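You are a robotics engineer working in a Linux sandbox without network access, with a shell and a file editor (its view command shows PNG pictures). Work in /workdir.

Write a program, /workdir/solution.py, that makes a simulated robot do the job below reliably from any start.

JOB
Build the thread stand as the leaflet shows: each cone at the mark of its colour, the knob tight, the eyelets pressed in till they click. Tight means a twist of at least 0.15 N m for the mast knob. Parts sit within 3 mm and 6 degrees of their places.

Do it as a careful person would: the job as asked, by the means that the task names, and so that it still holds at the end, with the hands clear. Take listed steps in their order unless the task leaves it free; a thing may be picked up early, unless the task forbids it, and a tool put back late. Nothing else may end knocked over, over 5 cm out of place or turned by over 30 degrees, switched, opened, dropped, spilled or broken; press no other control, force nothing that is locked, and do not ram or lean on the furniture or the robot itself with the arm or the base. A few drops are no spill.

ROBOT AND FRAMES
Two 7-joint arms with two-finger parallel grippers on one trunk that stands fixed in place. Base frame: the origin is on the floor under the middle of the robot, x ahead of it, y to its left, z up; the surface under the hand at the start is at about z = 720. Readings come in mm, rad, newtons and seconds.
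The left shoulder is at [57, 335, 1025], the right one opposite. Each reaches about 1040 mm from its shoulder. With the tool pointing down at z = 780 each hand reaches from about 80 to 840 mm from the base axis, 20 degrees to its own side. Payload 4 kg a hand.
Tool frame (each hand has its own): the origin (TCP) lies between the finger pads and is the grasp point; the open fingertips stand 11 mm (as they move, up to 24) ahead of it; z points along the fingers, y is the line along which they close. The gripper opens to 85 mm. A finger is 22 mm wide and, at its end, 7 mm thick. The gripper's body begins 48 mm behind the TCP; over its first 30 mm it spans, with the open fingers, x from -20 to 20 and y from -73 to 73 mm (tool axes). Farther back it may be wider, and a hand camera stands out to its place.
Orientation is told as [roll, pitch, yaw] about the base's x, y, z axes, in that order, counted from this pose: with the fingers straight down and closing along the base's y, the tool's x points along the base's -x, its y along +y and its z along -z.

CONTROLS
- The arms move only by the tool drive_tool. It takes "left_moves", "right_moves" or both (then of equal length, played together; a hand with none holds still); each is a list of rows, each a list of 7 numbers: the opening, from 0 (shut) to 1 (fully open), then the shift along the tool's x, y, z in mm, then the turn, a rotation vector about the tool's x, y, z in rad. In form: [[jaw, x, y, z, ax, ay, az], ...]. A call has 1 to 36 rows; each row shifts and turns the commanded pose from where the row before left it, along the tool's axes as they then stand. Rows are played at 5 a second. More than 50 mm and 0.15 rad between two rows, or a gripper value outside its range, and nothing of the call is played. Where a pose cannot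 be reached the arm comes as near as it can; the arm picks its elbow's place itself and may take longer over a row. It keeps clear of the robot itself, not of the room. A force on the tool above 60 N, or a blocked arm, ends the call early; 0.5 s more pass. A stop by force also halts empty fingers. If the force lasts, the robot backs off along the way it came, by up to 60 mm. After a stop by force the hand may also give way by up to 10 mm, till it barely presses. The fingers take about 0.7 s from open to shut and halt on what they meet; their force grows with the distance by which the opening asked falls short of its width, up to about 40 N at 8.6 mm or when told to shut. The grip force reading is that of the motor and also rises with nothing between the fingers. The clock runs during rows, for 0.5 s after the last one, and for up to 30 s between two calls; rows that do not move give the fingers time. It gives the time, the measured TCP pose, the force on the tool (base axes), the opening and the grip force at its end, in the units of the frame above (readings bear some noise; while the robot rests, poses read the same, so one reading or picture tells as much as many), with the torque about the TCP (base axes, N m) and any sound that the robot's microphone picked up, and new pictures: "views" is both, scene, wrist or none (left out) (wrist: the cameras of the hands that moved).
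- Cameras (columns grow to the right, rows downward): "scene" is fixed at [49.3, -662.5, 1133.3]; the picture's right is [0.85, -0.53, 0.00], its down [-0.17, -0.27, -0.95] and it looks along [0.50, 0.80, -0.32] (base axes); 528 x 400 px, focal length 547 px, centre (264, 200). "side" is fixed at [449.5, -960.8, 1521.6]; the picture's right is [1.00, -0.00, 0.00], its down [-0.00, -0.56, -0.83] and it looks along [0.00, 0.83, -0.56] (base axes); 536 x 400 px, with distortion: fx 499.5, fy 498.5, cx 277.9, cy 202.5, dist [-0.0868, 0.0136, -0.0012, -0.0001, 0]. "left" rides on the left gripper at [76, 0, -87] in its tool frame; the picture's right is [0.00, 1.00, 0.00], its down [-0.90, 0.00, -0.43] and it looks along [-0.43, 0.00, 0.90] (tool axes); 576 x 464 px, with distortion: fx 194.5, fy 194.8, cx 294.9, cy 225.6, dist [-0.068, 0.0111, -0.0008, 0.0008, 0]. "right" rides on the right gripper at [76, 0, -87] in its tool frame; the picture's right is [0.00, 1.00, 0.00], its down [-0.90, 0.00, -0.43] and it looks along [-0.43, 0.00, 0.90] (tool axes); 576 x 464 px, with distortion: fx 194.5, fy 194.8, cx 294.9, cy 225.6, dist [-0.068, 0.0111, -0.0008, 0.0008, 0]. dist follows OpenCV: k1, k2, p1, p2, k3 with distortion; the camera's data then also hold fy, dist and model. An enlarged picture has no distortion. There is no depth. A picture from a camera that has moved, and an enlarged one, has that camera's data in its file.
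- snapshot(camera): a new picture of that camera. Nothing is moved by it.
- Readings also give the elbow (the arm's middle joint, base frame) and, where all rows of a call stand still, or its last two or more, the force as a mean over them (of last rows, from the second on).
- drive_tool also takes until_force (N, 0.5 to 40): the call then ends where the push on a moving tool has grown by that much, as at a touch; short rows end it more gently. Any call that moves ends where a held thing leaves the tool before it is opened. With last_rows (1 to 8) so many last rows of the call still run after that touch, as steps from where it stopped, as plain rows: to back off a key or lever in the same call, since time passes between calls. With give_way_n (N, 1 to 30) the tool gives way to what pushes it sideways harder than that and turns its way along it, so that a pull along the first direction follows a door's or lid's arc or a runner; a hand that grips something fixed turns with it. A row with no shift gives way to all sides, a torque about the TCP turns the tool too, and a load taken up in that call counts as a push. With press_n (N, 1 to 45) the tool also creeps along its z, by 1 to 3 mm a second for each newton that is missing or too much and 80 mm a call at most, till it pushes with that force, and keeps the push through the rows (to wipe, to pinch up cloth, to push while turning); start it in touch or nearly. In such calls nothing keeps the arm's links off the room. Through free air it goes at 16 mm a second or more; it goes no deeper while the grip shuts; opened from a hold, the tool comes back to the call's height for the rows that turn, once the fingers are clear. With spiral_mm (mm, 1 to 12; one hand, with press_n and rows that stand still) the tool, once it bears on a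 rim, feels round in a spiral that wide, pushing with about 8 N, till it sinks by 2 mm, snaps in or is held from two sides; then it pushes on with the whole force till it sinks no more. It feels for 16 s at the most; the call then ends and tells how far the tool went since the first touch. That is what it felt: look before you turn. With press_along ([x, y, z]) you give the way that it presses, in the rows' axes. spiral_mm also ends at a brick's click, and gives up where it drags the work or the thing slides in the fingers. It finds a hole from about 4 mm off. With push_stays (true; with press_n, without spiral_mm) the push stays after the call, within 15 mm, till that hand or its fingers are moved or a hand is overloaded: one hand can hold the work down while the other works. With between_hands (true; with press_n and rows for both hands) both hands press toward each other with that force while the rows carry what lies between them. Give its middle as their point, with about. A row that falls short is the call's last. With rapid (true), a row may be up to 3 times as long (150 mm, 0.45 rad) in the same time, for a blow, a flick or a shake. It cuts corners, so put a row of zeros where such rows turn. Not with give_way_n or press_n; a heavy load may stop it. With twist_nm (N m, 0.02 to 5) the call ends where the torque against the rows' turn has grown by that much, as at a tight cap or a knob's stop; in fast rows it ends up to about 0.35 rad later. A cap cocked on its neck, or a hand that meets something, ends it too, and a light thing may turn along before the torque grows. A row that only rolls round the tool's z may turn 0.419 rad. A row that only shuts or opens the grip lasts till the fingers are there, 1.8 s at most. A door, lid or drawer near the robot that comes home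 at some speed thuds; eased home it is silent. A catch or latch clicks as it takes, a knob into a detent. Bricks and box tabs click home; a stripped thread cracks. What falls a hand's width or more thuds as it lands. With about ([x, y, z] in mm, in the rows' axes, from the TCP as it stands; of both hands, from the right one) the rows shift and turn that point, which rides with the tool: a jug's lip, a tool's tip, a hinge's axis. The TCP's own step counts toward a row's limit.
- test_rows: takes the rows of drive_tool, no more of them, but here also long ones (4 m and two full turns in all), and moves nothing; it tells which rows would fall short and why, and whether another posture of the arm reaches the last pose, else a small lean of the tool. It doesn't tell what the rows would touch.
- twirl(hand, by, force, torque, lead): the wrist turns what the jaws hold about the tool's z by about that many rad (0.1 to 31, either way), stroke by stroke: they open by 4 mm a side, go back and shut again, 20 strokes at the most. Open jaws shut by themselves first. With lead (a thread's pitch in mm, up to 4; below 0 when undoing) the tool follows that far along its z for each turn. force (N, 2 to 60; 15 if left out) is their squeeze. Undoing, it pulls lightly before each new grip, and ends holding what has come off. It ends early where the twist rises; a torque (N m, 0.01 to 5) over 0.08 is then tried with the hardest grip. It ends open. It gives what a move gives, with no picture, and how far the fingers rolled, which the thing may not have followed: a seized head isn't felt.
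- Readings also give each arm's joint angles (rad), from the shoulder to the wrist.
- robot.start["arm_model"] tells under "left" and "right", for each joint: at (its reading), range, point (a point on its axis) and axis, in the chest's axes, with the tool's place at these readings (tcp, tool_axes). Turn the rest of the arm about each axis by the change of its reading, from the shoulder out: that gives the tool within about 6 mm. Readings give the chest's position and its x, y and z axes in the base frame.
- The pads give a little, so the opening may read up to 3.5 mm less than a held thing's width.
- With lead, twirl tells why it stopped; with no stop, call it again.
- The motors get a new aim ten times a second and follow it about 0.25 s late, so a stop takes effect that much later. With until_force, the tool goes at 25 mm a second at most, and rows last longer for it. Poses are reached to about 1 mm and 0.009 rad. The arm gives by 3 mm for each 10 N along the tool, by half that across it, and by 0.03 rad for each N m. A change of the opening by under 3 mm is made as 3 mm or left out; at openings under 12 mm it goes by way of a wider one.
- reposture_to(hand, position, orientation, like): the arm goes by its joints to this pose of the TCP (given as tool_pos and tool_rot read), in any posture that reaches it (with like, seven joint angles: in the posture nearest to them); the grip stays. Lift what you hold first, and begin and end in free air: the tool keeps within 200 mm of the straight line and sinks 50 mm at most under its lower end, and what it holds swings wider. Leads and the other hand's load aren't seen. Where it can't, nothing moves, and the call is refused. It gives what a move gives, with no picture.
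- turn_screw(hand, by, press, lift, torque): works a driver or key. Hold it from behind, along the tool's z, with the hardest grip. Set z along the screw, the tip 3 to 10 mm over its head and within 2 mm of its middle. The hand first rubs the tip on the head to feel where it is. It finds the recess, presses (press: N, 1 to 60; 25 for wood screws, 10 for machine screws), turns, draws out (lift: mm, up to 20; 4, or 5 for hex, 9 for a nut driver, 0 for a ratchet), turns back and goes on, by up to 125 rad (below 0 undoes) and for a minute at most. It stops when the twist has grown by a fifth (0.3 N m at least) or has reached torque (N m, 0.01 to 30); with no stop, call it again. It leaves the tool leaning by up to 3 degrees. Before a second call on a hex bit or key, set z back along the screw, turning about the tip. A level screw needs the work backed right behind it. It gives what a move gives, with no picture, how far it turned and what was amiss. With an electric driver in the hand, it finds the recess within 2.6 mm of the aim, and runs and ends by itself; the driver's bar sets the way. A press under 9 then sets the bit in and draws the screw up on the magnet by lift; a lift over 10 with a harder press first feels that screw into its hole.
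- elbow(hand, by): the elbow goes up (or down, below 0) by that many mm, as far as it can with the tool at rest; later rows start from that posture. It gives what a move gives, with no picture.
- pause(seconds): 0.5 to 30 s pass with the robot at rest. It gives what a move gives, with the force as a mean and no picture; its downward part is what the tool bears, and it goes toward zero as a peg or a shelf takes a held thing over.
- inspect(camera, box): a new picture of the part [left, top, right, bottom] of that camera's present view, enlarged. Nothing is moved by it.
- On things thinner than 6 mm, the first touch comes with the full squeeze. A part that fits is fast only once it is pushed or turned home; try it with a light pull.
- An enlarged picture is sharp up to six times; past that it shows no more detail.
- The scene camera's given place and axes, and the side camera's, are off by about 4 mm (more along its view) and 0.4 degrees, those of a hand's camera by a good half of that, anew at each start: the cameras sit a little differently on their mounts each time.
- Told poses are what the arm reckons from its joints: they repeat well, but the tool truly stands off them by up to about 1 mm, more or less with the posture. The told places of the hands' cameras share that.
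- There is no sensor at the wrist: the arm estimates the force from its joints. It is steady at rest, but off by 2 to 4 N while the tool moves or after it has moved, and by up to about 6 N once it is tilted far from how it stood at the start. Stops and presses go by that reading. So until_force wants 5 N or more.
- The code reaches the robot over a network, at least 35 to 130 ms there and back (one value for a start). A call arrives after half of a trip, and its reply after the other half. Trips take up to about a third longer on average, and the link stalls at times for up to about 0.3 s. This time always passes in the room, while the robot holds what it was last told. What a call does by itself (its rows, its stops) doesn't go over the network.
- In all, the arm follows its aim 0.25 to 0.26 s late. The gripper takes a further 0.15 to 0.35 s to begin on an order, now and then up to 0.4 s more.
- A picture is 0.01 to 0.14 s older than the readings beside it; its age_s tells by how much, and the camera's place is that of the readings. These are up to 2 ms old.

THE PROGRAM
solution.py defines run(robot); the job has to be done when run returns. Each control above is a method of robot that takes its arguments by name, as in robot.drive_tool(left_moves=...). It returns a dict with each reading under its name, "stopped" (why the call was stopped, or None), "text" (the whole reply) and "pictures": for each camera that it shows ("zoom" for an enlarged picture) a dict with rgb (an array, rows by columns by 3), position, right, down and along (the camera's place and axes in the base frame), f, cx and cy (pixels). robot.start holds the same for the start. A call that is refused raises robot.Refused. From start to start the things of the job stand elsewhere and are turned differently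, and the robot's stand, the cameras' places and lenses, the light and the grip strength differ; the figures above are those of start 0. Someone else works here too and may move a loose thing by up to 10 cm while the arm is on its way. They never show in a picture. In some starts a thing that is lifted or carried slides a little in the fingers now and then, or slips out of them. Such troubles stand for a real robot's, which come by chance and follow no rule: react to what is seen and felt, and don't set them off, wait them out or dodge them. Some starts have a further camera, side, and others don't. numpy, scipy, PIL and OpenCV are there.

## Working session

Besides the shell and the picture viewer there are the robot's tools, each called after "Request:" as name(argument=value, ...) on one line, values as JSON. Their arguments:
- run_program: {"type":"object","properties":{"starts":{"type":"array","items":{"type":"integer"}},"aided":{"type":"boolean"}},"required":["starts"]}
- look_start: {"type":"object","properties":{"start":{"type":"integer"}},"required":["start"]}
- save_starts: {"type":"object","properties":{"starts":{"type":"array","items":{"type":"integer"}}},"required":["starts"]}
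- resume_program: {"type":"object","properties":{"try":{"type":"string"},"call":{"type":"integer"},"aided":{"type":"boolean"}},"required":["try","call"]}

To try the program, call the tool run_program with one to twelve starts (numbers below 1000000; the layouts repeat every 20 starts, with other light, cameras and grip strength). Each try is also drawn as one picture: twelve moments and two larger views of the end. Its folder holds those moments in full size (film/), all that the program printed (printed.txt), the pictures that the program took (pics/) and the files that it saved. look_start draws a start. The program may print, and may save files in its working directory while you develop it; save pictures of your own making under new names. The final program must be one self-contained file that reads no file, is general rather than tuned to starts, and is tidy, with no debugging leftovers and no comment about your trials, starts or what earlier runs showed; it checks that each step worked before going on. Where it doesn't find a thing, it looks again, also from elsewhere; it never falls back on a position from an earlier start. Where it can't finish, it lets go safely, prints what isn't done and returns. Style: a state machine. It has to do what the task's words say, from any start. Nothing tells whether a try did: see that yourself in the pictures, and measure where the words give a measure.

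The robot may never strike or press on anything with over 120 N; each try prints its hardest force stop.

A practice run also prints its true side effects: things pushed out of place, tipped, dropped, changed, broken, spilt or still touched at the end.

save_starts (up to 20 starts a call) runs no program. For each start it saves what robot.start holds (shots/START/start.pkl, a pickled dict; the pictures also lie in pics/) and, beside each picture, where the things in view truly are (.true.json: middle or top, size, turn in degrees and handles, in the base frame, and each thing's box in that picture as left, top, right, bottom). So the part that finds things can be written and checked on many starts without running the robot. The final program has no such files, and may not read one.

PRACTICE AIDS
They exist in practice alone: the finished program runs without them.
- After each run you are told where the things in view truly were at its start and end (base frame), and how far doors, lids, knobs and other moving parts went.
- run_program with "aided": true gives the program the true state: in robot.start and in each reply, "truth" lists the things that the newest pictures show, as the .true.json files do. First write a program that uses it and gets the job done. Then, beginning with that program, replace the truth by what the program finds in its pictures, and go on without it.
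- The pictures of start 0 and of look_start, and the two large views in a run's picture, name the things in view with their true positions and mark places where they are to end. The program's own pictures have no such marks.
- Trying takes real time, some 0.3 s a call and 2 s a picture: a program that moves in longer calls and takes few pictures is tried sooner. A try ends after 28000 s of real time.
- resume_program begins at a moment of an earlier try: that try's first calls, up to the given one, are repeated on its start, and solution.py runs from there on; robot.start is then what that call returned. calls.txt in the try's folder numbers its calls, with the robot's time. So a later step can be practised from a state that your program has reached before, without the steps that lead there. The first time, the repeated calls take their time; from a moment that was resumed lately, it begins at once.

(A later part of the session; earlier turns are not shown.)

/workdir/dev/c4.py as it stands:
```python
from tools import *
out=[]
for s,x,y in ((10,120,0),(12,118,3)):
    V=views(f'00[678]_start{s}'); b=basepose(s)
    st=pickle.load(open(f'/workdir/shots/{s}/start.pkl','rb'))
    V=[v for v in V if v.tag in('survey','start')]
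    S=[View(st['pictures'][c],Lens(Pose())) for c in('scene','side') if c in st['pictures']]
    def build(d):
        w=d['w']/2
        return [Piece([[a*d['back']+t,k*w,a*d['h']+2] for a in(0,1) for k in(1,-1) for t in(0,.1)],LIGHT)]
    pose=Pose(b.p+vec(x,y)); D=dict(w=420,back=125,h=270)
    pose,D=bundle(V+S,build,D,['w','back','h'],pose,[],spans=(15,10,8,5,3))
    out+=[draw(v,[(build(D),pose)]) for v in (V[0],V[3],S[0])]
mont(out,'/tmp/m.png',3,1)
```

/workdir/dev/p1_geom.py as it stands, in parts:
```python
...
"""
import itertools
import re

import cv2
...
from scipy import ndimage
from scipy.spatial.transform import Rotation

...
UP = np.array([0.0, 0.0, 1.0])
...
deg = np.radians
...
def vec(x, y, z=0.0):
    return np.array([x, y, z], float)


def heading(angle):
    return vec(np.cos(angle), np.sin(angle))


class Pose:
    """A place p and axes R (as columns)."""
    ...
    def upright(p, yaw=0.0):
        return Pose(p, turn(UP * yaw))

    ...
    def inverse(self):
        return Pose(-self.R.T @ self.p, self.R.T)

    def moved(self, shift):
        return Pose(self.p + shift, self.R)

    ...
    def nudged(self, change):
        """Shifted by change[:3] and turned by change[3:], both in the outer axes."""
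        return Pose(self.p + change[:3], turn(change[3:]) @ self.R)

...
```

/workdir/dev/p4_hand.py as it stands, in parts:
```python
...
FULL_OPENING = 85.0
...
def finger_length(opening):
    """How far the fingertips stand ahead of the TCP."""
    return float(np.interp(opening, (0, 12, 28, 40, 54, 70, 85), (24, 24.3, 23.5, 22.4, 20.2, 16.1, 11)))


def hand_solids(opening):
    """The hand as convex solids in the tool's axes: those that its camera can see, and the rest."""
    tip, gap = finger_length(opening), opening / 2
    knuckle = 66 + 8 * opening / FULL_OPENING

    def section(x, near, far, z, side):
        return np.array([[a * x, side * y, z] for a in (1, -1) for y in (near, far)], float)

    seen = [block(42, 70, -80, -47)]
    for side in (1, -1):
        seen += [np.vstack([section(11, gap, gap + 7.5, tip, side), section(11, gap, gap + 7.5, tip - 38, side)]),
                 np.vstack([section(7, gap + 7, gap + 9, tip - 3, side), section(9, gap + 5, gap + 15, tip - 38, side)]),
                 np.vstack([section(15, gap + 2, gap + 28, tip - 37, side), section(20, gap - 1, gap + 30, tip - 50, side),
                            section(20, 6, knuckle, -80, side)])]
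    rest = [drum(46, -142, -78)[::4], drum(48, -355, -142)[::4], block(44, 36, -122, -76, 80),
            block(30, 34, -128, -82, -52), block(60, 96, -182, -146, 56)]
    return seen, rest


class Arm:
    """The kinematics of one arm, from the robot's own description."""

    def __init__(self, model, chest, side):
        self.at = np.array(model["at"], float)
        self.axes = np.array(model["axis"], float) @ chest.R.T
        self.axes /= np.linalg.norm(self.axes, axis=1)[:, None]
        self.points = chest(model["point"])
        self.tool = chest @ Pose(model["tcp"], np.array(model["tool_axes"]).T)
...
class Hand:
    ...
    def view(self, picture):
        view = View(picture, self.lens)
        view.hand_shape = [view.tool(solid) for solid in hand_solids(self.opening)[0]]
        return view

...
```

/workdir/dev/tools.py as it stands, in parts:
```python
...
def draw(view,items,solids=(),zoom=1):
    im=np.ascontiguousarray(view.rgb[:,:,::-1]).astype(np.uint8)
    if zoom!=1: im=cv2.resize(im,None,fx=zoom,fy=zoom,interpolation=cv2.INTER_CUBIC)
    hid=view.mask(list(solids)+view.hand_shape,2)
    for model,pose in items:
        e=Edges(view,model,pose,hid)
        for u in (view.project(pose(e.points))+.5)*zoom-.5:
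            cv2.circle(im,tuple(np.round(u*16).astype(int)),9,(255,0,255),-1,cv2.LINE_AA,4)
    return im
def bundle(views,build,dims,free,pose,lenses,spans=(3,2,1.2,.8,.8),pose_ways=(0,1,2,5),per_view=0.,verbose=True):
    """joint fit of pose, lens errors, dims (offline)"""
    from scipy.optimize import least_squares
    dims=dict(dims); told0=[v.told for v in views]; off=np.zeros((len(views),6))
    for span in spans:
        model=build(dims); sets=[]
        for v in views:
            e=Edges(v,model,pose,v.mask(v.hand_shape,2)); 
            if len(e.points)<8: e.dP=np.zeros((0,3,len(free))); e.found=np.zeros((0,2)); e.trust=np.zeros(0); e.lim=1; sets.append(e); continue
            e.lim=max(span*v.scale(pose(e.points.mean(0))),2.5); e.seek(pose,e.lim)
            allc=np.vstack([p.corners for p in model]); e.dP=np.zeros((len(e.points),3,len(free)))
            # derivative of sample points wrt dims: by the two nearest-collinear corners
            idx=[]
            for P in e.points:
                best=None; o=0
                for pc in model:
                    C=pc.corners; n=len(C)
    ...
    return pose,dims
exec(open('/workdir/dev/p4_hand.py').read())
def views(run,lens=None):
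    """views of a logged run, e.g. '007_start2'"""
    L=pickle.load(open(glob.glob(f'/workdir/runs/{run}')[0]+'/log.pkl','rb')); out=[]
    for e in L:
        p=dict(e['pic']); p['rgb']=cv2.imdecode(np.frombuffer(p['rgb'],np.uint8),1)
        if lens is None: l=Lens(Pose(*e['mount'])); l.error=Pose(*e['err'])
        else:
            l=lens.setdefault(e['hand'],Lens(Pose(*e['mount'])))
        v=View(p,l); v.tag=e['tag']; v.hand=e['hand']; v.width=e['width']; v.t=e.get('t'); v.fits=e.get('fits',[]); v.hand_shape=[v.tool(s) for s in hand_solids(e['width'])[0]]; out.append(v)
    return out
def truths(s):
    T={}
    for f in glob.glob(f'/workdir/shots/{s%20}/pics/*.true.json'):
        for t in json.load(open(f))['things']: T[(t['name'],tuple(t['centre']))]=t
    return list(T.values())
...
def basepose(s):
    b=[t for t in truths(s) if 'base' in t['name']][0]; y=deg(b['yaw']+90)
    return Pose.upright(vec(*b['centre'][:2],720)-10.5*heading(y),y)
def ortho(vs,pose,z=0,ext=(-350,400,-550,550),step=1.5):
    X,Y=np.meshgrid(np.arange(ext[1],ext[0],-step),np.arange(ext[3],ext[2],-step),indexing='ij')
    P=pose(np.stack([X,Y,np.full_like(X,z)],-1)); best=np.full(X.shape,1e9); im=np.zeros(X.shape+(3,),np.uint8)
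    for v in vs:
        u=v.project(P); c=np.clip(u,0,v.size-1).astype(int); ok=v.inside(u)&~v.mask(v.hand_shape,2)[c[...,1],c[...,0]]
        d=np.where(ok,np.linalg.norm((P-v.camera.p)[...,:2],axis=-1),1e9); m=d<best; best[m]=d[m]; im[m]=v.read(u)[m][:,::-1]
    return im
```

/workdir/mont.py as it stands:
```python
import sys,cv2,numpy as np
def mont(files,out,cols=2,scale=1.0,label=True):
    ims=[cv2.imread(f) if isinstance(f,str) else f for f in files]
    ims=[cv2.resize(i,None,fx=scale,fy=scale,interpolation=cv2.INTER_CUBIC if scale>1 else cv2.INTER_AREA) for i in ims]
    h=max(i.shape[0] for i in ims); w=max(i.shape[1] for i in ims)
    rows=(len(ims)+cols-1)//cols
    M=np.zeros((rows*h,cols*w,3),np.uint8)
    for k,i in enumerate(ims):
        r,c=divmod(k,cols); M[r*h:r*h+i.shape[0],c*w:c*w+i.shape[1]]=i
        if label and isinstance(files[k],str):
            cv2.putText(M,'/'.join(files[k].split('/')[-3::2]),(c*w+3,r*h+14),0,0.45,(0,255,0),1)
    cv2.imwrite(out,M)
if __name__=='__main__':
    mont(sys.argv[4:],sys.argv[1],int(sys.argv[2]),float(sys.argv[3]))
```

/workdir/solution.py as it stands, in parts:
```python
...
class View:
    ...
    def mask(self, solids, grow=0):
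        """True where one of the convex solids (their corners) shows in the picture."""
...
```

View /tmp/m.png

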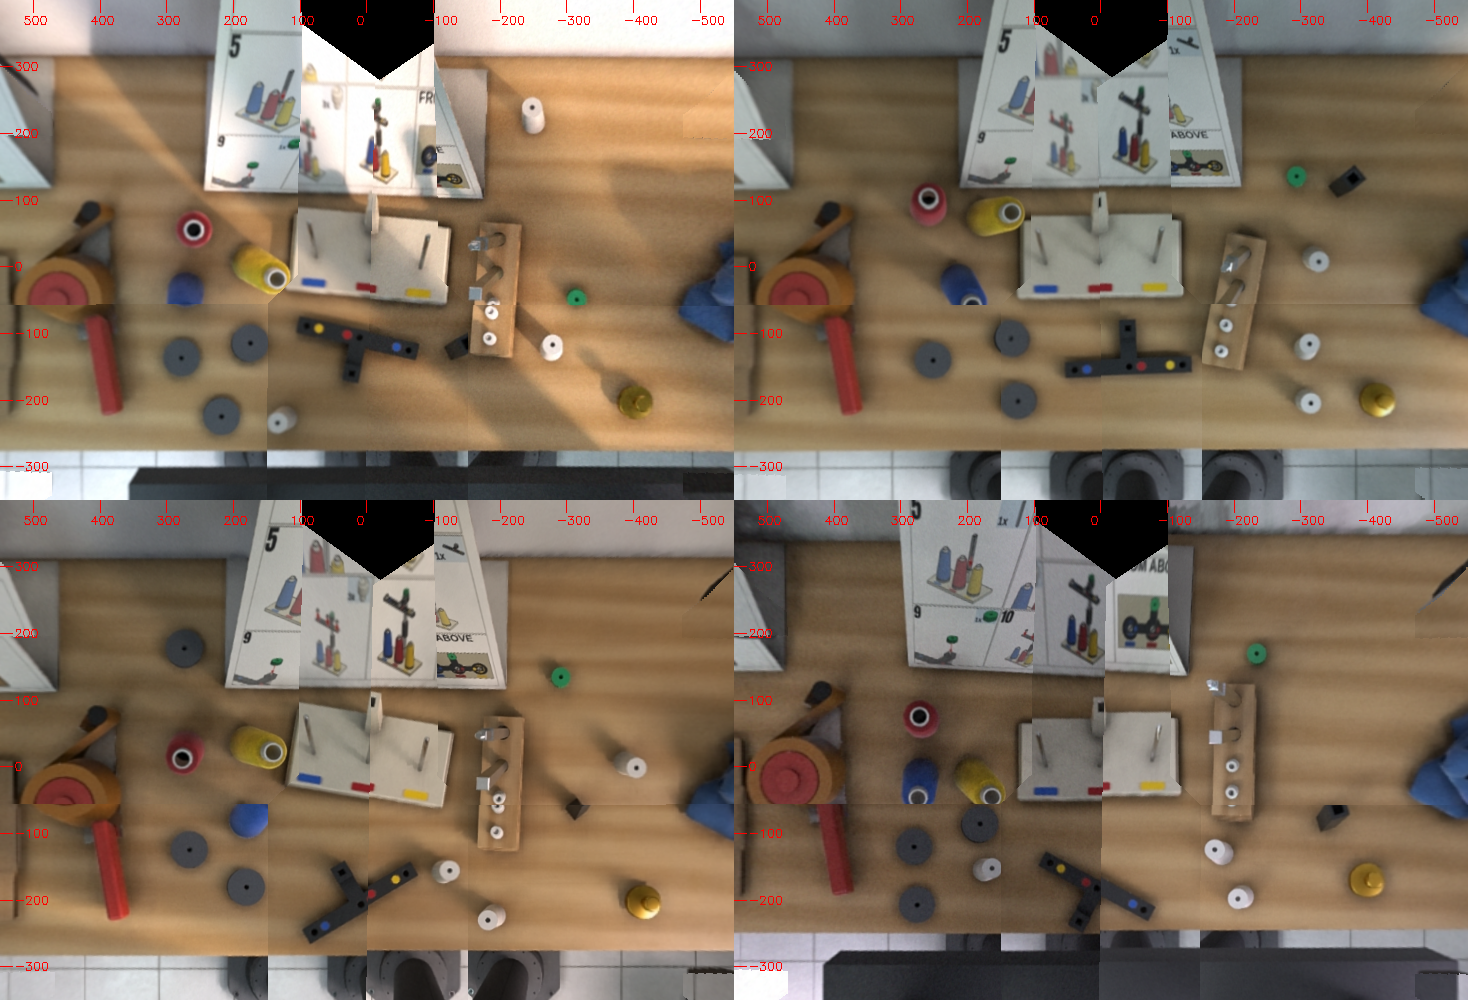

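```bash
cd /workdir/dev; sed -i 's/if len(e.points)<8: e.dP/if len(e.points)<8: e.points=e.points[:0]; e.normals=e.normals[:0]; e.weights=e.weights[:0]; e.dP/' tools.py; python3 c4.py
```

```text
pose [746.945  72.882 720.93 ] 0.23425808481114183 med px [1.12 0.4  1.11 0.12 0.   0.34 2.62 0.   0.39 0.33]
{'w': 421.4, 'back': 148.95, 'h': 263.72}
pose [699.98  126.394 724.056] -0.9495587544022216 med px [0.18 0.64 0.16 0.16 0.   1.05 1.25 0.   1.29 0.33]
{'w': 419.04, 'back': 150.26, 'h': 264.52}
```

View /tmp/m.png

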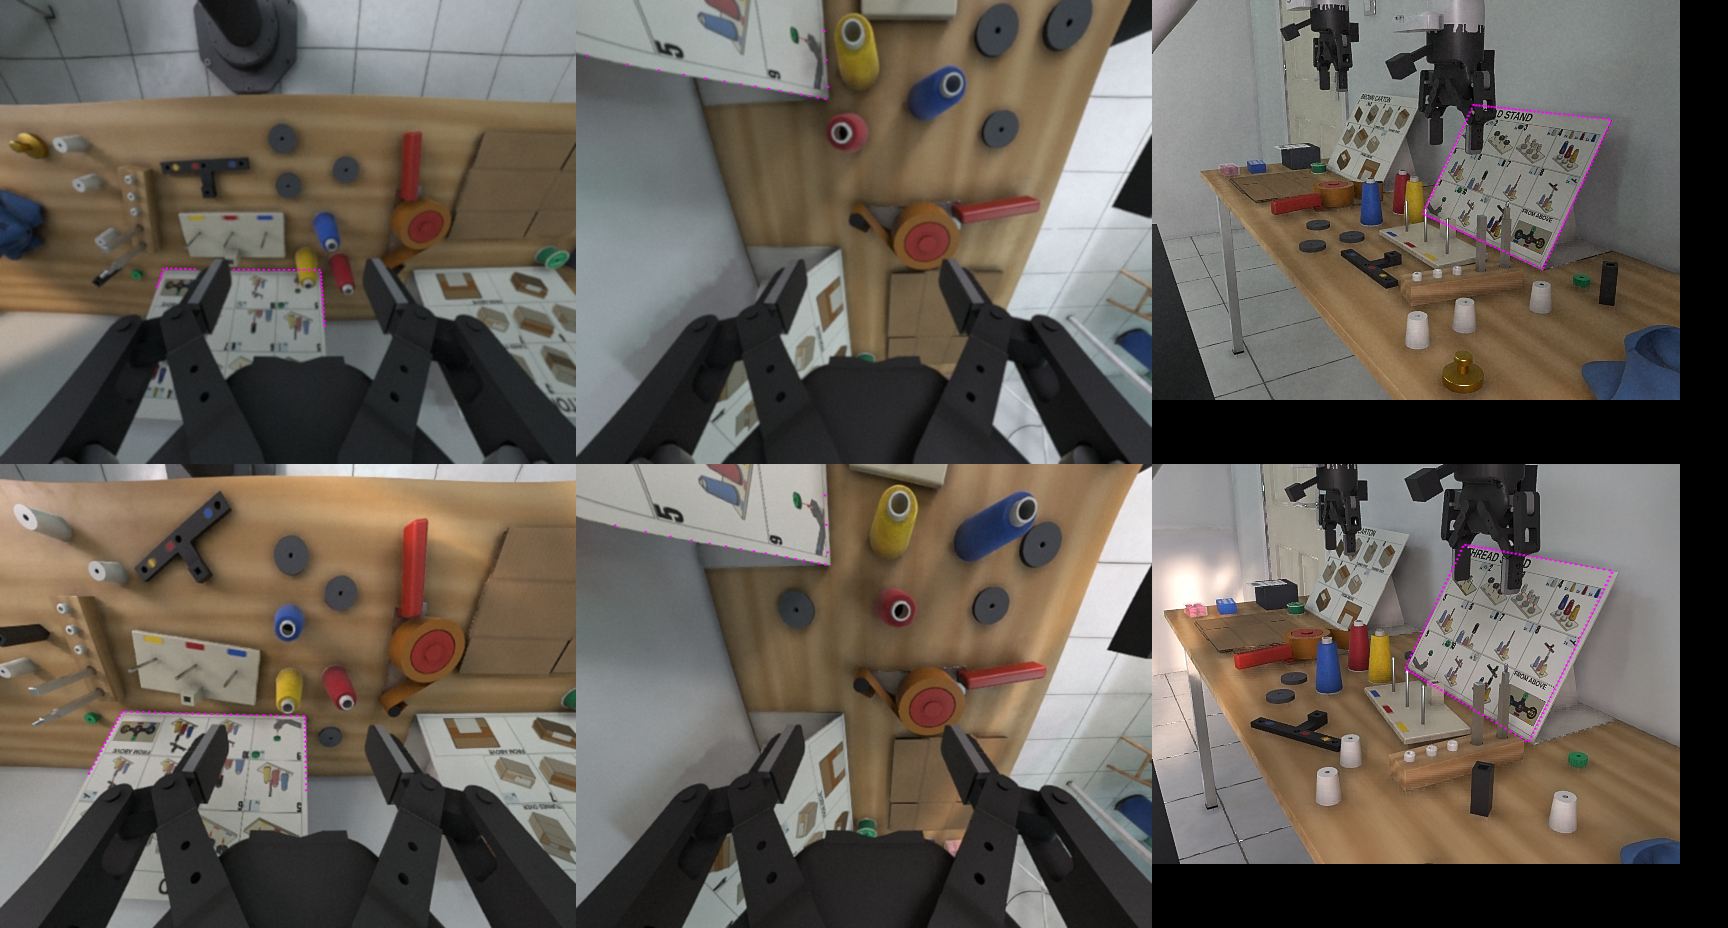

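```bash
cd /workdir/dev; python3 - <<'E'
s=open('p1_geom.py').read()
s=s.replace("import itertools\nimport re\n","import functools\nimport itertools\n").replace("from scipy.spatial.transform","from scipy.spatial import ConvexHull\nfrom scipy.spatial.transform")
open('p1_geom.py','w').write(s)
E
cat > p2_pieces.py <<'E'

# ---------------------------------------------------------------- convex shapes

ANY = (0, 0, 0)
LIGHT = (0.33, 0.33, 0.33)
DARK = (-0.33, -0.33, -0.33)
WHITE = (-0.1, 0.1, 0.7)
HUES = {"red": (0.6, -0.6, 0.0), "yellow": (0.3, 0.3, -0.6), "blue": (-0.6, 0.0, 0.6),
        "green": (-0.6, 0.6, 0.0)}


class Piece:
    """A convex piece of a model. shade is the way its colour differs from what is around it.

    Outlines that lie against a solid of their own or a higher layer do not show. A flat
    piece shows only from the side that it faces. A piece of weight 0 is not looked for.
    """

    def __init__(self, corners, shade=ANY, layer=0, weight=1.0, facing=UP):
        self.corners = np.asarray(corners, float)
        self.solid = np.ptp(self.corners @ facing) > 1e-6
        self.shade, self.layer, self.weight, self.facing = shade, layer, weight, facing

    @functools.cached_property
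    def planes(self):
        few = self.corners[::3] if len(self.corners) >= 96 else self.corners
        return np.unique(ConvexHull(few).equations.round(5), axis=0)

    def skin(self, spacing):
        """Points spread over the surface."""
        points = []
        for a, b, c in self.corners[ConvexHull(self.corners).simplices]:
            count = int(np.ceil(max(map(np.linalg.norm, (b - a, c - a, c - b))) / spacing))
            u, v = np.array([(i, j) for i in range(count + 1) for j in range(count + 1 - i)]).T / count
            points.append(a + u[:, None] * (b - a) + v[:, None] * (c - a))
        points = np.vstack([self.corners, *points])
        return points[np.unique(np.round(points / spacing), axis=0, return_index=True)[1]]


class Solid:
    """A solid piece at its place in the room."""

    def __init__(self, piece, pose):
        self.corners = pose(piece.corners)
        self.low, self.high = self.corners.min(0), self.corners.max(0)
        self.normals = piece.planes[:, :3] @ pose.R.T
        self.offsets = piece.planes[:, 3] - self.normals @ pose.p

    def gap(self, points, limit):
        """About how far the nearest of the points is, up to a limit; below 0 if it is inside."""
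        near = points[np.all((points > self.low - limit) & (points < self.high + limit), axis=1)]
        return min(limit, (near @ self.normals.T + self.offsets).max(1).min()) if len(near) else limit

    def hides(self, eye, points, margin=1.0):
        """Which of the points lie behind it."""
        rays = points - eye
        length = np.linalg.norm(rays, axis=1)
        rate = rays / length[:, None] @ self.normals.T
        when = (margin - self.normals @ eye - self.offsets) / np.where(np.abs(rate) < 1e-9, 1e-9, rate)
        enter = np.where(rate < 0, when, 0).max(1, initial=0)
        leave = np.where(rate < 0, np.inf, when).min(1)
        return enter < np.minimum(leave, length - 2.5 * margin)


def solids_of(model, pose):
    return [Solid(piece, pose) for piece in model if piece.solid]


def circle(radius, z, x=0.0, y=0.0, count=48):
    angles = np.linspace(0, 2 * np.pi, count, endpoint=False)
    return np.column_stack([x + radius * np.cos(angles), y + radius * np.sin(angles), np.full(count, z)])


def oblong(depth, width, z, x=0.0, y=0.0, corner=0.0):
    signs = ((1, 1), (-1, 1), (-1, -1), (1, -1))
    return np.vstack([circle(corner, z, x + a * (depth / 2 - corner), y + b * (width / 2 - corner),
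                             16 if corner else 1) for a, b in signs])


def drum(*rings, x=0.0, y=0.0):
    """A round solid from the radius and height of its rings."""
    return np.vstack([circle(radius, z, x, y) for radius, z in rings])


def post(*squares):
    """A square solid from the width and height of its sections."""
    return np.vstack([oblong(width, width, z) for width, z in squares])


def block(depth, width, low, high, x=0.0, y=0.0):
    return np.vstack([oblong(depth, width, low, x, y), oblong(depth, width, high, x, y)])

E
cat > p2_models.py <<'E'

# ---------------------------------------------------------------- the parts

PITCH = 78.0
PLATE = 14.0
SPINDLE_TOP = 84.0
SOCKET_X, SOCKET_TOP = 54.0, 54.0
PAD_HEIGHT = 8.6
ROWS = {"yellow": -PITCH, "red": 0.0, "blue": PITCH}


class Kind:
    """A kind of part. Its model stands on z = 0 as it does in the finished stand.

    grip is the height of the TCP over the foot when it is held, width what the fingers then
    span, and period the turn after which it looks the same (0: it is round).
    """

    def __init__(self, name, model, colour=None, grip=0.0, width=0.0, period=0.0):
        self.name, self.model, self.colour = name, model, colour
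        self.grip, self.width, self.period = grip, width, period
        self.corners = np.vstack([piece.corners for piece in model])
        self.height = self.corners[:, 2].max()

    @functools.cached_property
    def skin(self):
        return np.vstack([piece.skin(7.0) for piece in self.model if piece.solid])


def base_kind(rows):
    """The base, about the foot of its middle spindle; x points to the socket."""
    model = [Piece(block(118, 240, 0, PLATE, 10.5), weight=0),
             Piece(block(24, 24, PLATE, SOCKET_TOP, SOCKET_X), layer=1, weight=0),
             Piece(oblong(24, 24, SOCKET_TOP, SOCKET_X), layer=2, weight=0.5)]
    for colour, y in rows.items():
        model += [Piece(oblong(12, 36, PLATE, -37, y, 2.5), HUES[colour], 1),
                  Piece(drum((3, PLATE), (3, SPINDLE_TOP - 2.5), (1.5, SPINDLE_TOP), y=y), layer=3, weight=0.5)]
    return Kind("base", model, grip=SOCKET_TOP + 2, width=24, period=2 * np.pi)


def cone_kind(colour):
    model = [Piece(drum((27, 2), (17, 100)), HUES[colour]), Piece(drum((10, 100), (9.4, 108)), layer=1),
             Piece(circle(7.6, 108), DARK, 2)]
    return Kind(f"{colour} cone", model, colour, grip=75, width=44)


PAD = Kind("pad", [Piece(drum((27, 0), (27, PAD_HEIGHT))), Piece(circle(3.55, PAD_HEIGHT), DARK, 1)],
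           "dark", grip=22.6, width=54)
HOLDER = Kind("cone holder", [Piece(drum((17.2, 0), (13.2, 40)), WHITE), Piece(circle(13.2, 40), layer=1, weight=0.5),
                              Piece(circle(3.45, 40), DARK, 1)], "white", grip=38, width=31)
CONES = {colour: cone_kind(colour) for colour in ROWS}
LOWER_MAST = Kind("lower mast", [Piece(post((10, 0), (12, 1), (12, 119), (10, 120))),
                                 Piece(oblong(11, 11, 119.5), layer=1, weight=0.5)],
                  "metal", grip=112, width=12, period=np.pi / 2)
COUPLER = Kind("coupler", [Piece(post((23, 0), (23, 64)), DARK), Piece(oblong(14.4, 14.4, 64), layer=1, weight=0.5)],
               "dark", grip=58, width=23, period=np.pi / 2)
UPPER_MAST = Kind("threaded mast", [Piece(post((10, 0), (12, 1), (12, 110))), Piece(post((8, 110), (8, 129), (7, 129.5))),
                                    Piece(drum((2.8, 129.5), (2.8, 140.5), (2, 141.5)))],
                  "metal", grip=101, width=12, period=np.pi / 2)
GUIDE_ARM = Kind("guide arm", [Piece(block(24, 184, 0, 10, -SOCKET_X), DARK), Piece(block(30, 24, 0, 10, -27), DARK),
                               Piece(post((24, 0), (24, 20)), DARK), Piece(oblong(8.2, 8.2, 19), DARK, 1, 0.5)]
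                 + [Piece(circle(6, 10, -SOCKET_X, y), HUES[colour], 1, 2.0)
                    for colour, y in (("yellow", -60), ("red", -18), ("blue", 60))]
                 + [Piece(circle(5, 9.5, -SOCKET_X, y), ANY, 1, 0.5) for y in ROWS.values()],
                 "dark", grip=26, width=24, period=2 * np.pi)
KNOB = Kind("knob", [Piece(drum((13.6, 0), (13.6, 15)), HUES["green"]), Piece(circle(3.25, 15), DARK, 1)],
            "green", grip=26, width=27.5)
EYELET = Kind("eyelet", [Piece(drum((8, 9), (8, 17.5), (6.5, 19)), WHITE), Piece(drum((4, 0), (5, 1.5), (5, 9)), WHITE)],
              "white", grip=35, width=16)

RACK_TOP = 32.0
RACK = Kind("rack", [Piece(block(204, 58, 0, RACK_TOP, 79), weight=0.2)], period=2 * np.pi)
RACK_PLACES = [(EYELET, (x, 0, RACK_TOP - 9)) for x in (0, 35, 70)] + [(LOWER_MAST, (112, 0, 7)), (UPPER_MAST, (158, 0, 7))]
LEAFLET = Kind("leaflet", [Piece([(x, y, z) for x, z in ((0, 3), (150, 266)) for y in (-210, 210)], WHITE,
                                 facing=vec(-263, 0, 150)),
                           Piece([(x, y, z) for x, z in ((0, 0), (150, 266), (190, 0)) for y in (-212, 212)], layer=-1, weight=0)],
               period=2 * np.pi)
ROOM = [Piece(block(100, 3000, 0, 1200, 235)), Piece(block(600, 3000, -40, 0, -110))]

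E
cat > p3_vision.py <<'E'

# ---------------------------------------------------------------- pictures and model fits

LENS_SPREAD = np.array([2.0, 2.0, 2.0, 0.004, 0.004, 0.004])


class Lens:
    """A hand camera's told mount in the tool's axes, and how far its true pose is off that."""

    def __init__(self, mount):
        self.mount = mount
        self.error = Pose()


class View:
    """A picture from a hand's camera, with the camera's pose when it was taken."""

    def __init__(self, picture, lens):
        self.rgb = np.asarray(picture["rgb"], np.float32)
        axes = np.array([picture["right"], picture["down"], picture["along"]], float).T
        self.told = Pose(picture["position"], Rotation.from_matrix(axes).as_matrix())
        self.lens = lens
        self.f = np.array([picture["f"], picture.get("fy", picture["f"])], float)
        self.centre = np.array([picture["cx"], picture["cy"]], float)
        self.dist = picture.get("dist")
        self.size = np.array(self.rgb.shape[1::-1])
        self.hand_solids = []
        self._smooth = {}

    @property
    def camera(self):
        return self.told @ self.lens.error

    @property
    def tool(self):
        return self.told @ self.lens.mount.inverse()

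    def project(self, points, camera=None):
        camera = camera or self.camera
        local = (np.asarray(points, float) - camera.p) @ camera.R
        flat = np.clip(local[..., :2] / np.maximum(local[..., 2:], 1.0), -4, 4)
        if self.dist is not None:
            k1, k2, p1, p2 = self.dist[:4]
            x, y = flat[..., 0], flat[..., 1]
            r2 = x * x + y * y
            gain = 1 + k1 * r2 + k2 * r2 * r2
            flat = np.stack([x * gain + 2 * p1 * x * y + p2 * (r2 + 2 * x * x),
                             y * gain + 2 * p2 * x * y + p1 * (r2 + 2 * y * y)], -1)
        return flat * self.f + self.centre - 0.5

    def scale(self, point):
        """Pixels per mm at a point."""
        camera = self.camera
        return self.f[0] / max((point - camera.p) @ camera.R[:, 2], 20.0)

    def inside(self, pixels, margin=3):
        return np.all((pixels >= margin) & (pixels < self.size - 1 - margin), axis=-1)

    def read(self, pixels, blur=0.0):
        """The colours at a two-dimensional array of pixel places."""
        blur = round(blur * 2) / 2
        if blur not in self._smooth:
            self._smooth[blur] = cv2.GaussianBlur(self.rgb, (0, 0), blur) if blur else self.rgb
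        return cv2.remap(self._smooth[blur], pixels.astype(np.float32), None, cv2.INTER_LINEAR,
                         borderMode=cv2.BORDER_REPLICATE)

    def shows(self, points, solids=()):
        """Which points are in the picture, and behind neither the hand nor the solids."""
        eye = self.camera.p
        shown = self.inside(self.project(points))
        if shown.any():
            low, high = np.minimum(points.min(0), eye), np.maximum(points.max(0), eye)
            for solid in [*self.hand_solids, *solids]:
                if np.all(solid.low < high + 2) and np.all(solid.high > low - 2):
                    shown[shown] = ~solid.hides(eye, points[shown])
        return shown


class Edges:
    """Points along a model's outline as one view shows it, with their outward normals."""

    def __init__(self, view, model, pose, solids=()):
        self.view = view
        eye = pose.inverse()(view.camera.p)
        pieces = [p for p in model if p.solid or p.facing @ (eye - p.corners[0]) > 0]
        flat = [view.project(pose(p.corners)).astype(np.float32) for p in pieces]
        rings = [cv2.convexHull(f, clockwise=False, returnPoints=False)[:, 0] for f in flat]
        rows = [(np.zeros((0, 3)), np.zeros((0, 2)), np.zeros((0, 3)), np.zeros(0))]
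        for piece, pixels, ring in zip(pieces, flat, rings):
            if not piece.weight or len(ring) < 3:
                continue
            following = np.roll(ring, -1)
            sides = (pixels[following] - pixels[ring]).astype(float)
            length = np.linalg.norm(sides, axis=1) + 1e-9
            ends = np.cumsum(length)
            count = int(np.clip(ends[-1] / 4, 16, 140))
            along = (np.arange(count) + 0.5) * ends[-1] / count
            k = np.minimum(np.searchsorted(ends, along), len(ring) - 1)
            share = ((along - ends[k] + length[k]) / length[k])[:, None]
            points = piece.corners[ring[k]] * (1 - share) + piece.corners[following[k]] * share
            normals = sides[k][:, ::-1] * [1, -1] / length[k][:, None]
            outside = view.project(pose(points)) + normals * 0.7
            keep = np.ones(count, bool)
            for cover, corners, outline in zip(pieces, flat, rings):
                if cover is not piece and cover.solid and cover.layer >= piece.layer:
                    keep &= ~within(corners[outline], outside)
            rows.append((points[keep], normals[keep], np.tile(piece.shade, (keep.sum(), 1)),
                         np.full(keep.sum(), piece.weight)))
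        columns = [np.concatenate(column) for column in zip(*rows)]
        shown = view.shows(pose(columns[0]), solids)
        self.points, self.normals, self.shades, self.weights = (column[shown] for column in columns)
        self.share = shown.mean() if len(shown) else 0.0

    def contrast(self, pixels, blur):
        """How clearly the expected edge shows at pixels (points x places x 2), and the colour step."""
        half = self.normals[:, None] * max(0.8, blur)
        inner, outer = self.view.read(pixels - half, blur), self.view.read(pixels + half, blur)
        change = inner - outer
        signed = np.any(self.shades != 0, axis=1)[:, None]
        step = np.where(signed, np.einsum("ijk,ik->ij", change, self.shades),
                        np.sqrt((change ** 2).mean(-1)))
        return step / ((inner + outer).mean(-1) / 2 + 40), step

    def seek(self, pose, reach):
        """Finds where the picture's edges lie, within reach (pixels) along each normal."""
        start = self.view.project(pose(self.points))
        blur = float(np.clip(reach / 5, 1.0, 3.0))
        offsets = np.linspace(-reach, reach, 2 * int(min(reach * 2, 20)) + 1)
        clear, step = self.contrast(start[:, None] + offsets[:, None] * self.normals[:, None], blur)
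        middle = step[:, 1:-1]
        peak = (middle >= step[:, :-2]) & (middle > step[:, 2:])
        merit = np.sqrt(np.maximum(clear[:, 1:-1], 0)) * np.exp(-(offsets[1:-1] / reach) ** 2) * peak
        best = merit.argmax(1) + 1
        row = np.arange(len(best))
        before, top, after = (step[row, best + k] for k in (-1, 0, 1))
        fine = np.clip(0.5 * (after - before) / np.maximum(2 * top - before - after, 1e-6), -1, 1)
        self.found = start + (offsets[best] + fine * (offsets[1] - offsets[0]))[:, None] * self.normals
        self.trust = np.clip((clear[row, best] - 0.01) / 0.05, 0, 1) * peak[row, best - 1]
        self.reach = np.full(len(best), reach)

    def misfit(self, pose):
        return ((self.view.project(pose(self.points)) - self.found) * self.normals).sum(1)


def within(polygon, pixels):
    """Which pixels lie in a convex polygon, as cv2.convexHull orders it."""
    sides = np.roll(polygon, -1, 0) - polygon
    away = pixels[:, None] - polygon
    return np.all(sides[:, 0] * away[..., 1] - sides[:, 1] * away[..., 0] >= 0, axis=1)


def slide_to_match(views, model, pose, radius, solids=(), axes=np.eye(3)[:2]):
    """The best match of the outline when it is slid along two axes: score and pose."""
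    sets = [e for e in (Edges(v, model, pose, solids) for v in views) if len(e.points) >= 10]
    if not sets:
        return 0.0, pose
    scales = [e.view.scale(pose(e.points.mean(0))) for e in sets]
    step = max(radius / 14, 1.0 / max(scales))
    line = np.arange(-np.ceil(radius / step), np.ceil(radius / step) + 1) * step
    shifts = np.stack(np.meshgrid(line, line), -1).reshape(-1, 2) @ axes
    score = 0.0
    for edges, scale in zip(sets, scales):
        pixels = edges.view.project(pose(edges.points)[:, None] + shifts)
        clear = edges.contrast(pixels, float(np.clip(step * scale * 0.7, 1, 4)))[0]
        score = score + edges.weights @ (np.tanh(clear / 0.12) * edges.view.inside(pixels))
    return float(score.max() / sum(e.weights.sum() for e in sets)), pose.moved(shifts[score.argmax()])


def leeway(shifts, turns, axes=np.eye(3), lever=np.zeros(3)):
    """The ways in which a pose may be off: shifts along and turns about axes (columns).

    lever leads from the point that it turns about to its origin.
    """
    rows = [np.r_[axis * size, 0, 0, 0] for axis, size in zip(axes.T, shifts) if size]
    rows += [np.r_[np.cross(axis, lever), axis] * size for axis, size in zip(axes.T, turns) if size]
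    return np.array(rows)


def fit(views, model, pose, ways, reach=3.0, solids=(), lens=None):
    """Fits a model's pose, and the error of a lens if one is given, to the edges in the views.

    Gives the pose and the share of the visible outline that the pictures bear out.
    """
    first, first_error = pose, lens and lens.error
    amount = np.zeros(len(ways) + (6 if lens else 0))

    def take(values):
        if lens:
            lens.error = first_error.nudged(values[-6:] * LENS_SPREAD)
        return first.nudged(values[:len(ways)] @ ways)

    def misfit(values):
        trial = take(values)
        return np.concatenate([e.misfit(trial) for e in sets])

    for span in np.geomspace(max(reach, 0.8), 0.8, 4).tolist() + [0.8]:
        sets = [e for e in (Edges(v, model, pose, solids) for v in views) if len(e.points) >= 8]
        if not sets:
            return first, 0.0
        for edges in sets:
            edges.seek(pose, max(span * edges.view.scale(pose(edges.points.mean(0))), 2.5))
        limit, trust, weight = (np.concatenate(c) for c in zip(*[(e.reach, e.trust, e.weights) for e in sets]))
        miss = misfit(amount)
        slope = np.array([(misfit(amount + d) - miss) / 0.01 for d in np.eye(len(amount)) * 0.01]).T
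        for _ in range(4):
            share = 0.25 * weight * trust / (1 + (miss / (0.25 * limit)) ** 2) / np.maximum(limit / 4, 1) ** 2
            normal = slope.T @ (slope * share[:, None]) + np.eye(len(amount))
            change = -np.linalg.solve(normal, slope.T @ (share * miss) + amount)
            amount, miss = amount + change, miss + slope @ change
        pose = take(amount)
    return pose, float(weight @ (trust * (np.abs(miss) < 0.5 * limit)) / weight.sum())

E
python3 - <<'E'
s=open('p4_hand.py').read()
a=s.index('def hand_solids'); b=s.index('class Arm:')
s=s[:a]+'''@functools.lru_cache
def hand_shape(opening):
    """The pieces of the hand that its camera can see, and points all over it, in the tool's axes."""
    tip, gap = finger_length(opening), opening / 2
    knuckle = 66 + 8 * opening / FULL_OPENING

    def limb(side, *sections):
        return Piece([(a * x, side * y, z) for x, near, far, z in sections for a in (1, -1) for y in (near, far)])

    seen = [Piece(block(42, 70, -80, -48))]
    for side in (1, -1):
        seen += [limb(side, (11, gap, gap + 7.5, tip), (11, gap, gap + 7.5, tip - 38)),
                 limb(side, (7, gap + 7, gap + 9, tip - 3), (9, gap + 5, gap + 15, tip - 38)),
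                 limb(side, (15, gap + 2, gap + 28, tip - 37), (20, gap - 1, gap + 30, tip - 50), (20, 6, knuckle, -80))]
    rest = [drum((46, -142), (46, -78))[::4], drum((50, -355), (50, -142))[::4], block(44, 36, -122, -76, 80),
            block(30, 34, -128, -82, -52), block(60, 96, -182, -146, 56)]
    return seen, np.vstack([piece.skin(6.0) for piece in seen] + [Piece(c).skin(14.0) for c in rest])


'''+s[b:]
s=s.replace("view.hand_shape = [view.tool(solid) for solid in hand_solids(self.opening)[0]]","view.hand_solids = solids_of(hand_shape(round(self.opening))[0], view.tool)")
open('p4_hand.py','w').write(s)
s=open('tools.py').read()
s=s.replace("    hid=view.mask(list(solids)+view.hand_shape,2)\n","").replace("Edges(view,model,pose,hid)","Edges(view,model,pose,solids)").replace("Edges(v,model,pose,v.mask(v.hand_shape,2))","Edges(v,model,pose)")
s=s.replace("v.hand_shape=[v.tool(s) for s in hand_solids(e['width'])[0]]","v.hand_solids=solids_of(hand_shape(round(e['width']))[0],v.tool)")
s=s.replace("ok=v.inside(u)&~v.mask(v.hand_shape,2)[c[...,1],c[...,0]]","ok=v.shows(P.reshape(-1,3)).reshape(X.shape)")
s+='''
KINDS={'rubber pad':PAD,'cone holder':HOLDER,'blue thread cone':CONES['blue'],'red thread cone':CONES['red'],'yellow thread cone':CONES['yellow'],'lower mast':LOWER_MAST,'mast coupler':COUPLER,'threaded mast':UPPER_MAST,'guide arm':GUIDE_ARM,'mast knob':KNOB,'thread eyelet':EYELET}
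def truepose(t):
    y=deg(t['yaw']+90); p=vec(*t['centre'][:2],t['foot_top_z'][0])
    if t['name']=='guide arm': p=p+27*heading(y)
    return Pose.upright(p,y)
'''
open('tools.py','w').write(s)
E
cat > c5.py <<'E'
from tools import *
import collections
S=collections.defaultdict(list)
def feat(c):
    c=np.log(c+8); return np.stack([c[...,0]-c[...,1],c[...,1]-c[...,2],c.mean(-1)],-1)
for s in range(20):
    V=[v for v in views(f'00[678]_start{s}') if v.tag=='survey']; b=basepose(s)
    for v in V:
        X,Y=np.meshgrid(np.arange(-220,100,8),np.arange(-400,400,8)); P=(b.p+np.stack([X,Y,0*X],-1)).reshape(-1,3); P=P[v.shows(P)]
        w=np.median(feat(v.read(v.project(P)[None])[0]),0); S['WOOD'].append(w)
        f=feat(v.read(v.project(P)[None])[0])-w
        for t in truths(s):
            if 'base' in t['name']:
                pts={'plate':[(-37,39,14),(-37,-39,14),(20,39,14)],'mb':[(-37,78,14)],'mr':[(-37,0,14)],'my':[(-37,-78,14)]}; po=b
            else:
                k=KINDS[t['name']]; po=truepose(t)
                r,z={'pad':(16,8.6),'cone holder':(8.5,40),'coupler':(10,55),'knob':(8,15),'eyelet':(5,19),'guide arm':(8,15),'lower mast':(1,60),'threaded mast':(1,60)}.get(k.name,(10,40))
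                pts={k.name:circle(r,z,count=8)}
            for n,p in pts.items():
                p=po(p)
                if v.shows(p).all() and v.scale(p[0])>.45: S[n].append(np.median(feat(v.read(v.project(p)[None])[0]),0)-w)
for n,a in S.items(): print(f'{n:14s}',len(a),*[np.percentile(np.array(a)[:,i],[3,50,97]).round(2) for i in range(3)])
print(hand_shape(40)[1].shape)
E
time python3 c5.py
```

```text
WOOD           120 [0.1  0.19 0.25] [0.21 0.3  0.37] [4.48 4.74 5.02]
pad            166 [-0.27 -0.22 -0.1 ] [-0.37 -0.35 -0.31] [-0.52 -0.3   0.1 ]
blue cone      50 [-0.66 -0.57 -0.39] [-0.92 -0.88 -0.74] [-0.59 -0.24  0.03]
red cone       59 [-0.16  0.83  0.99] [-0.44 -0.39 -0.28] [-0.77 -0.44  0.18]
yellow cone    60 [-0.06 -0.03  0.  ] [0.7  0.94 1.12] [-0.28 -0.02  0.23]
plate          40 [-0.18 -0.16 -0.13] [-0.23 -0.21 -0.19] [0.18 0.37 0.46]
mb             40 [-0.79 -0.69 -0.34] [-0.97 -0.93 -0.61] [-0.5  -0.3  -0.01]
mr             40 [0.44 1.02 1.21] [-0.46 -0.4  -0.27] [-0.67 -0.56 -0.22]
my             40 [-0.07 -0.03 -0.  ] [0.44 1.15 1.55] [-0.24 -0.04  0.2 ]
cone holder    154 [-0.22 -0.18 -0.13] [-0.34 -0.29 -0.24] [0.24 0.5  0.68]
guide arm      40 [-0.25 -0.21 -0.18] [-0.34 -0.32 -0.29] [-0.96 -0.8  -0.66]
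lower mast     59 [-0.1  -0.04  0.01] [-0.19 -0.1  -0.  ] [-0.33 -0.12  0.09]
threaded mast  60 [-0.11 -0.04  0.03] [-0.2 -0.1  0. ] [-0.32 -0.17 -0.02]
knob           50 [-1.3  -1.15 -0.33] [-0.01  0.08  0.12] [-0.46 -0.32 -0.15]
eyelet         60 [-0.21 -0.16 -0.08] [-0.33 -0.27 -0.15] [0.08 0.4  0.59]
coupler        46 [-0.23 -0.17 -0.12] [-0.33 -0.29 -0.2 ] [-1.13 -0.87 -0.63]
(2342, 3)
real	0m3.468s
user	0m3.428s
sys	0m0.192s
```

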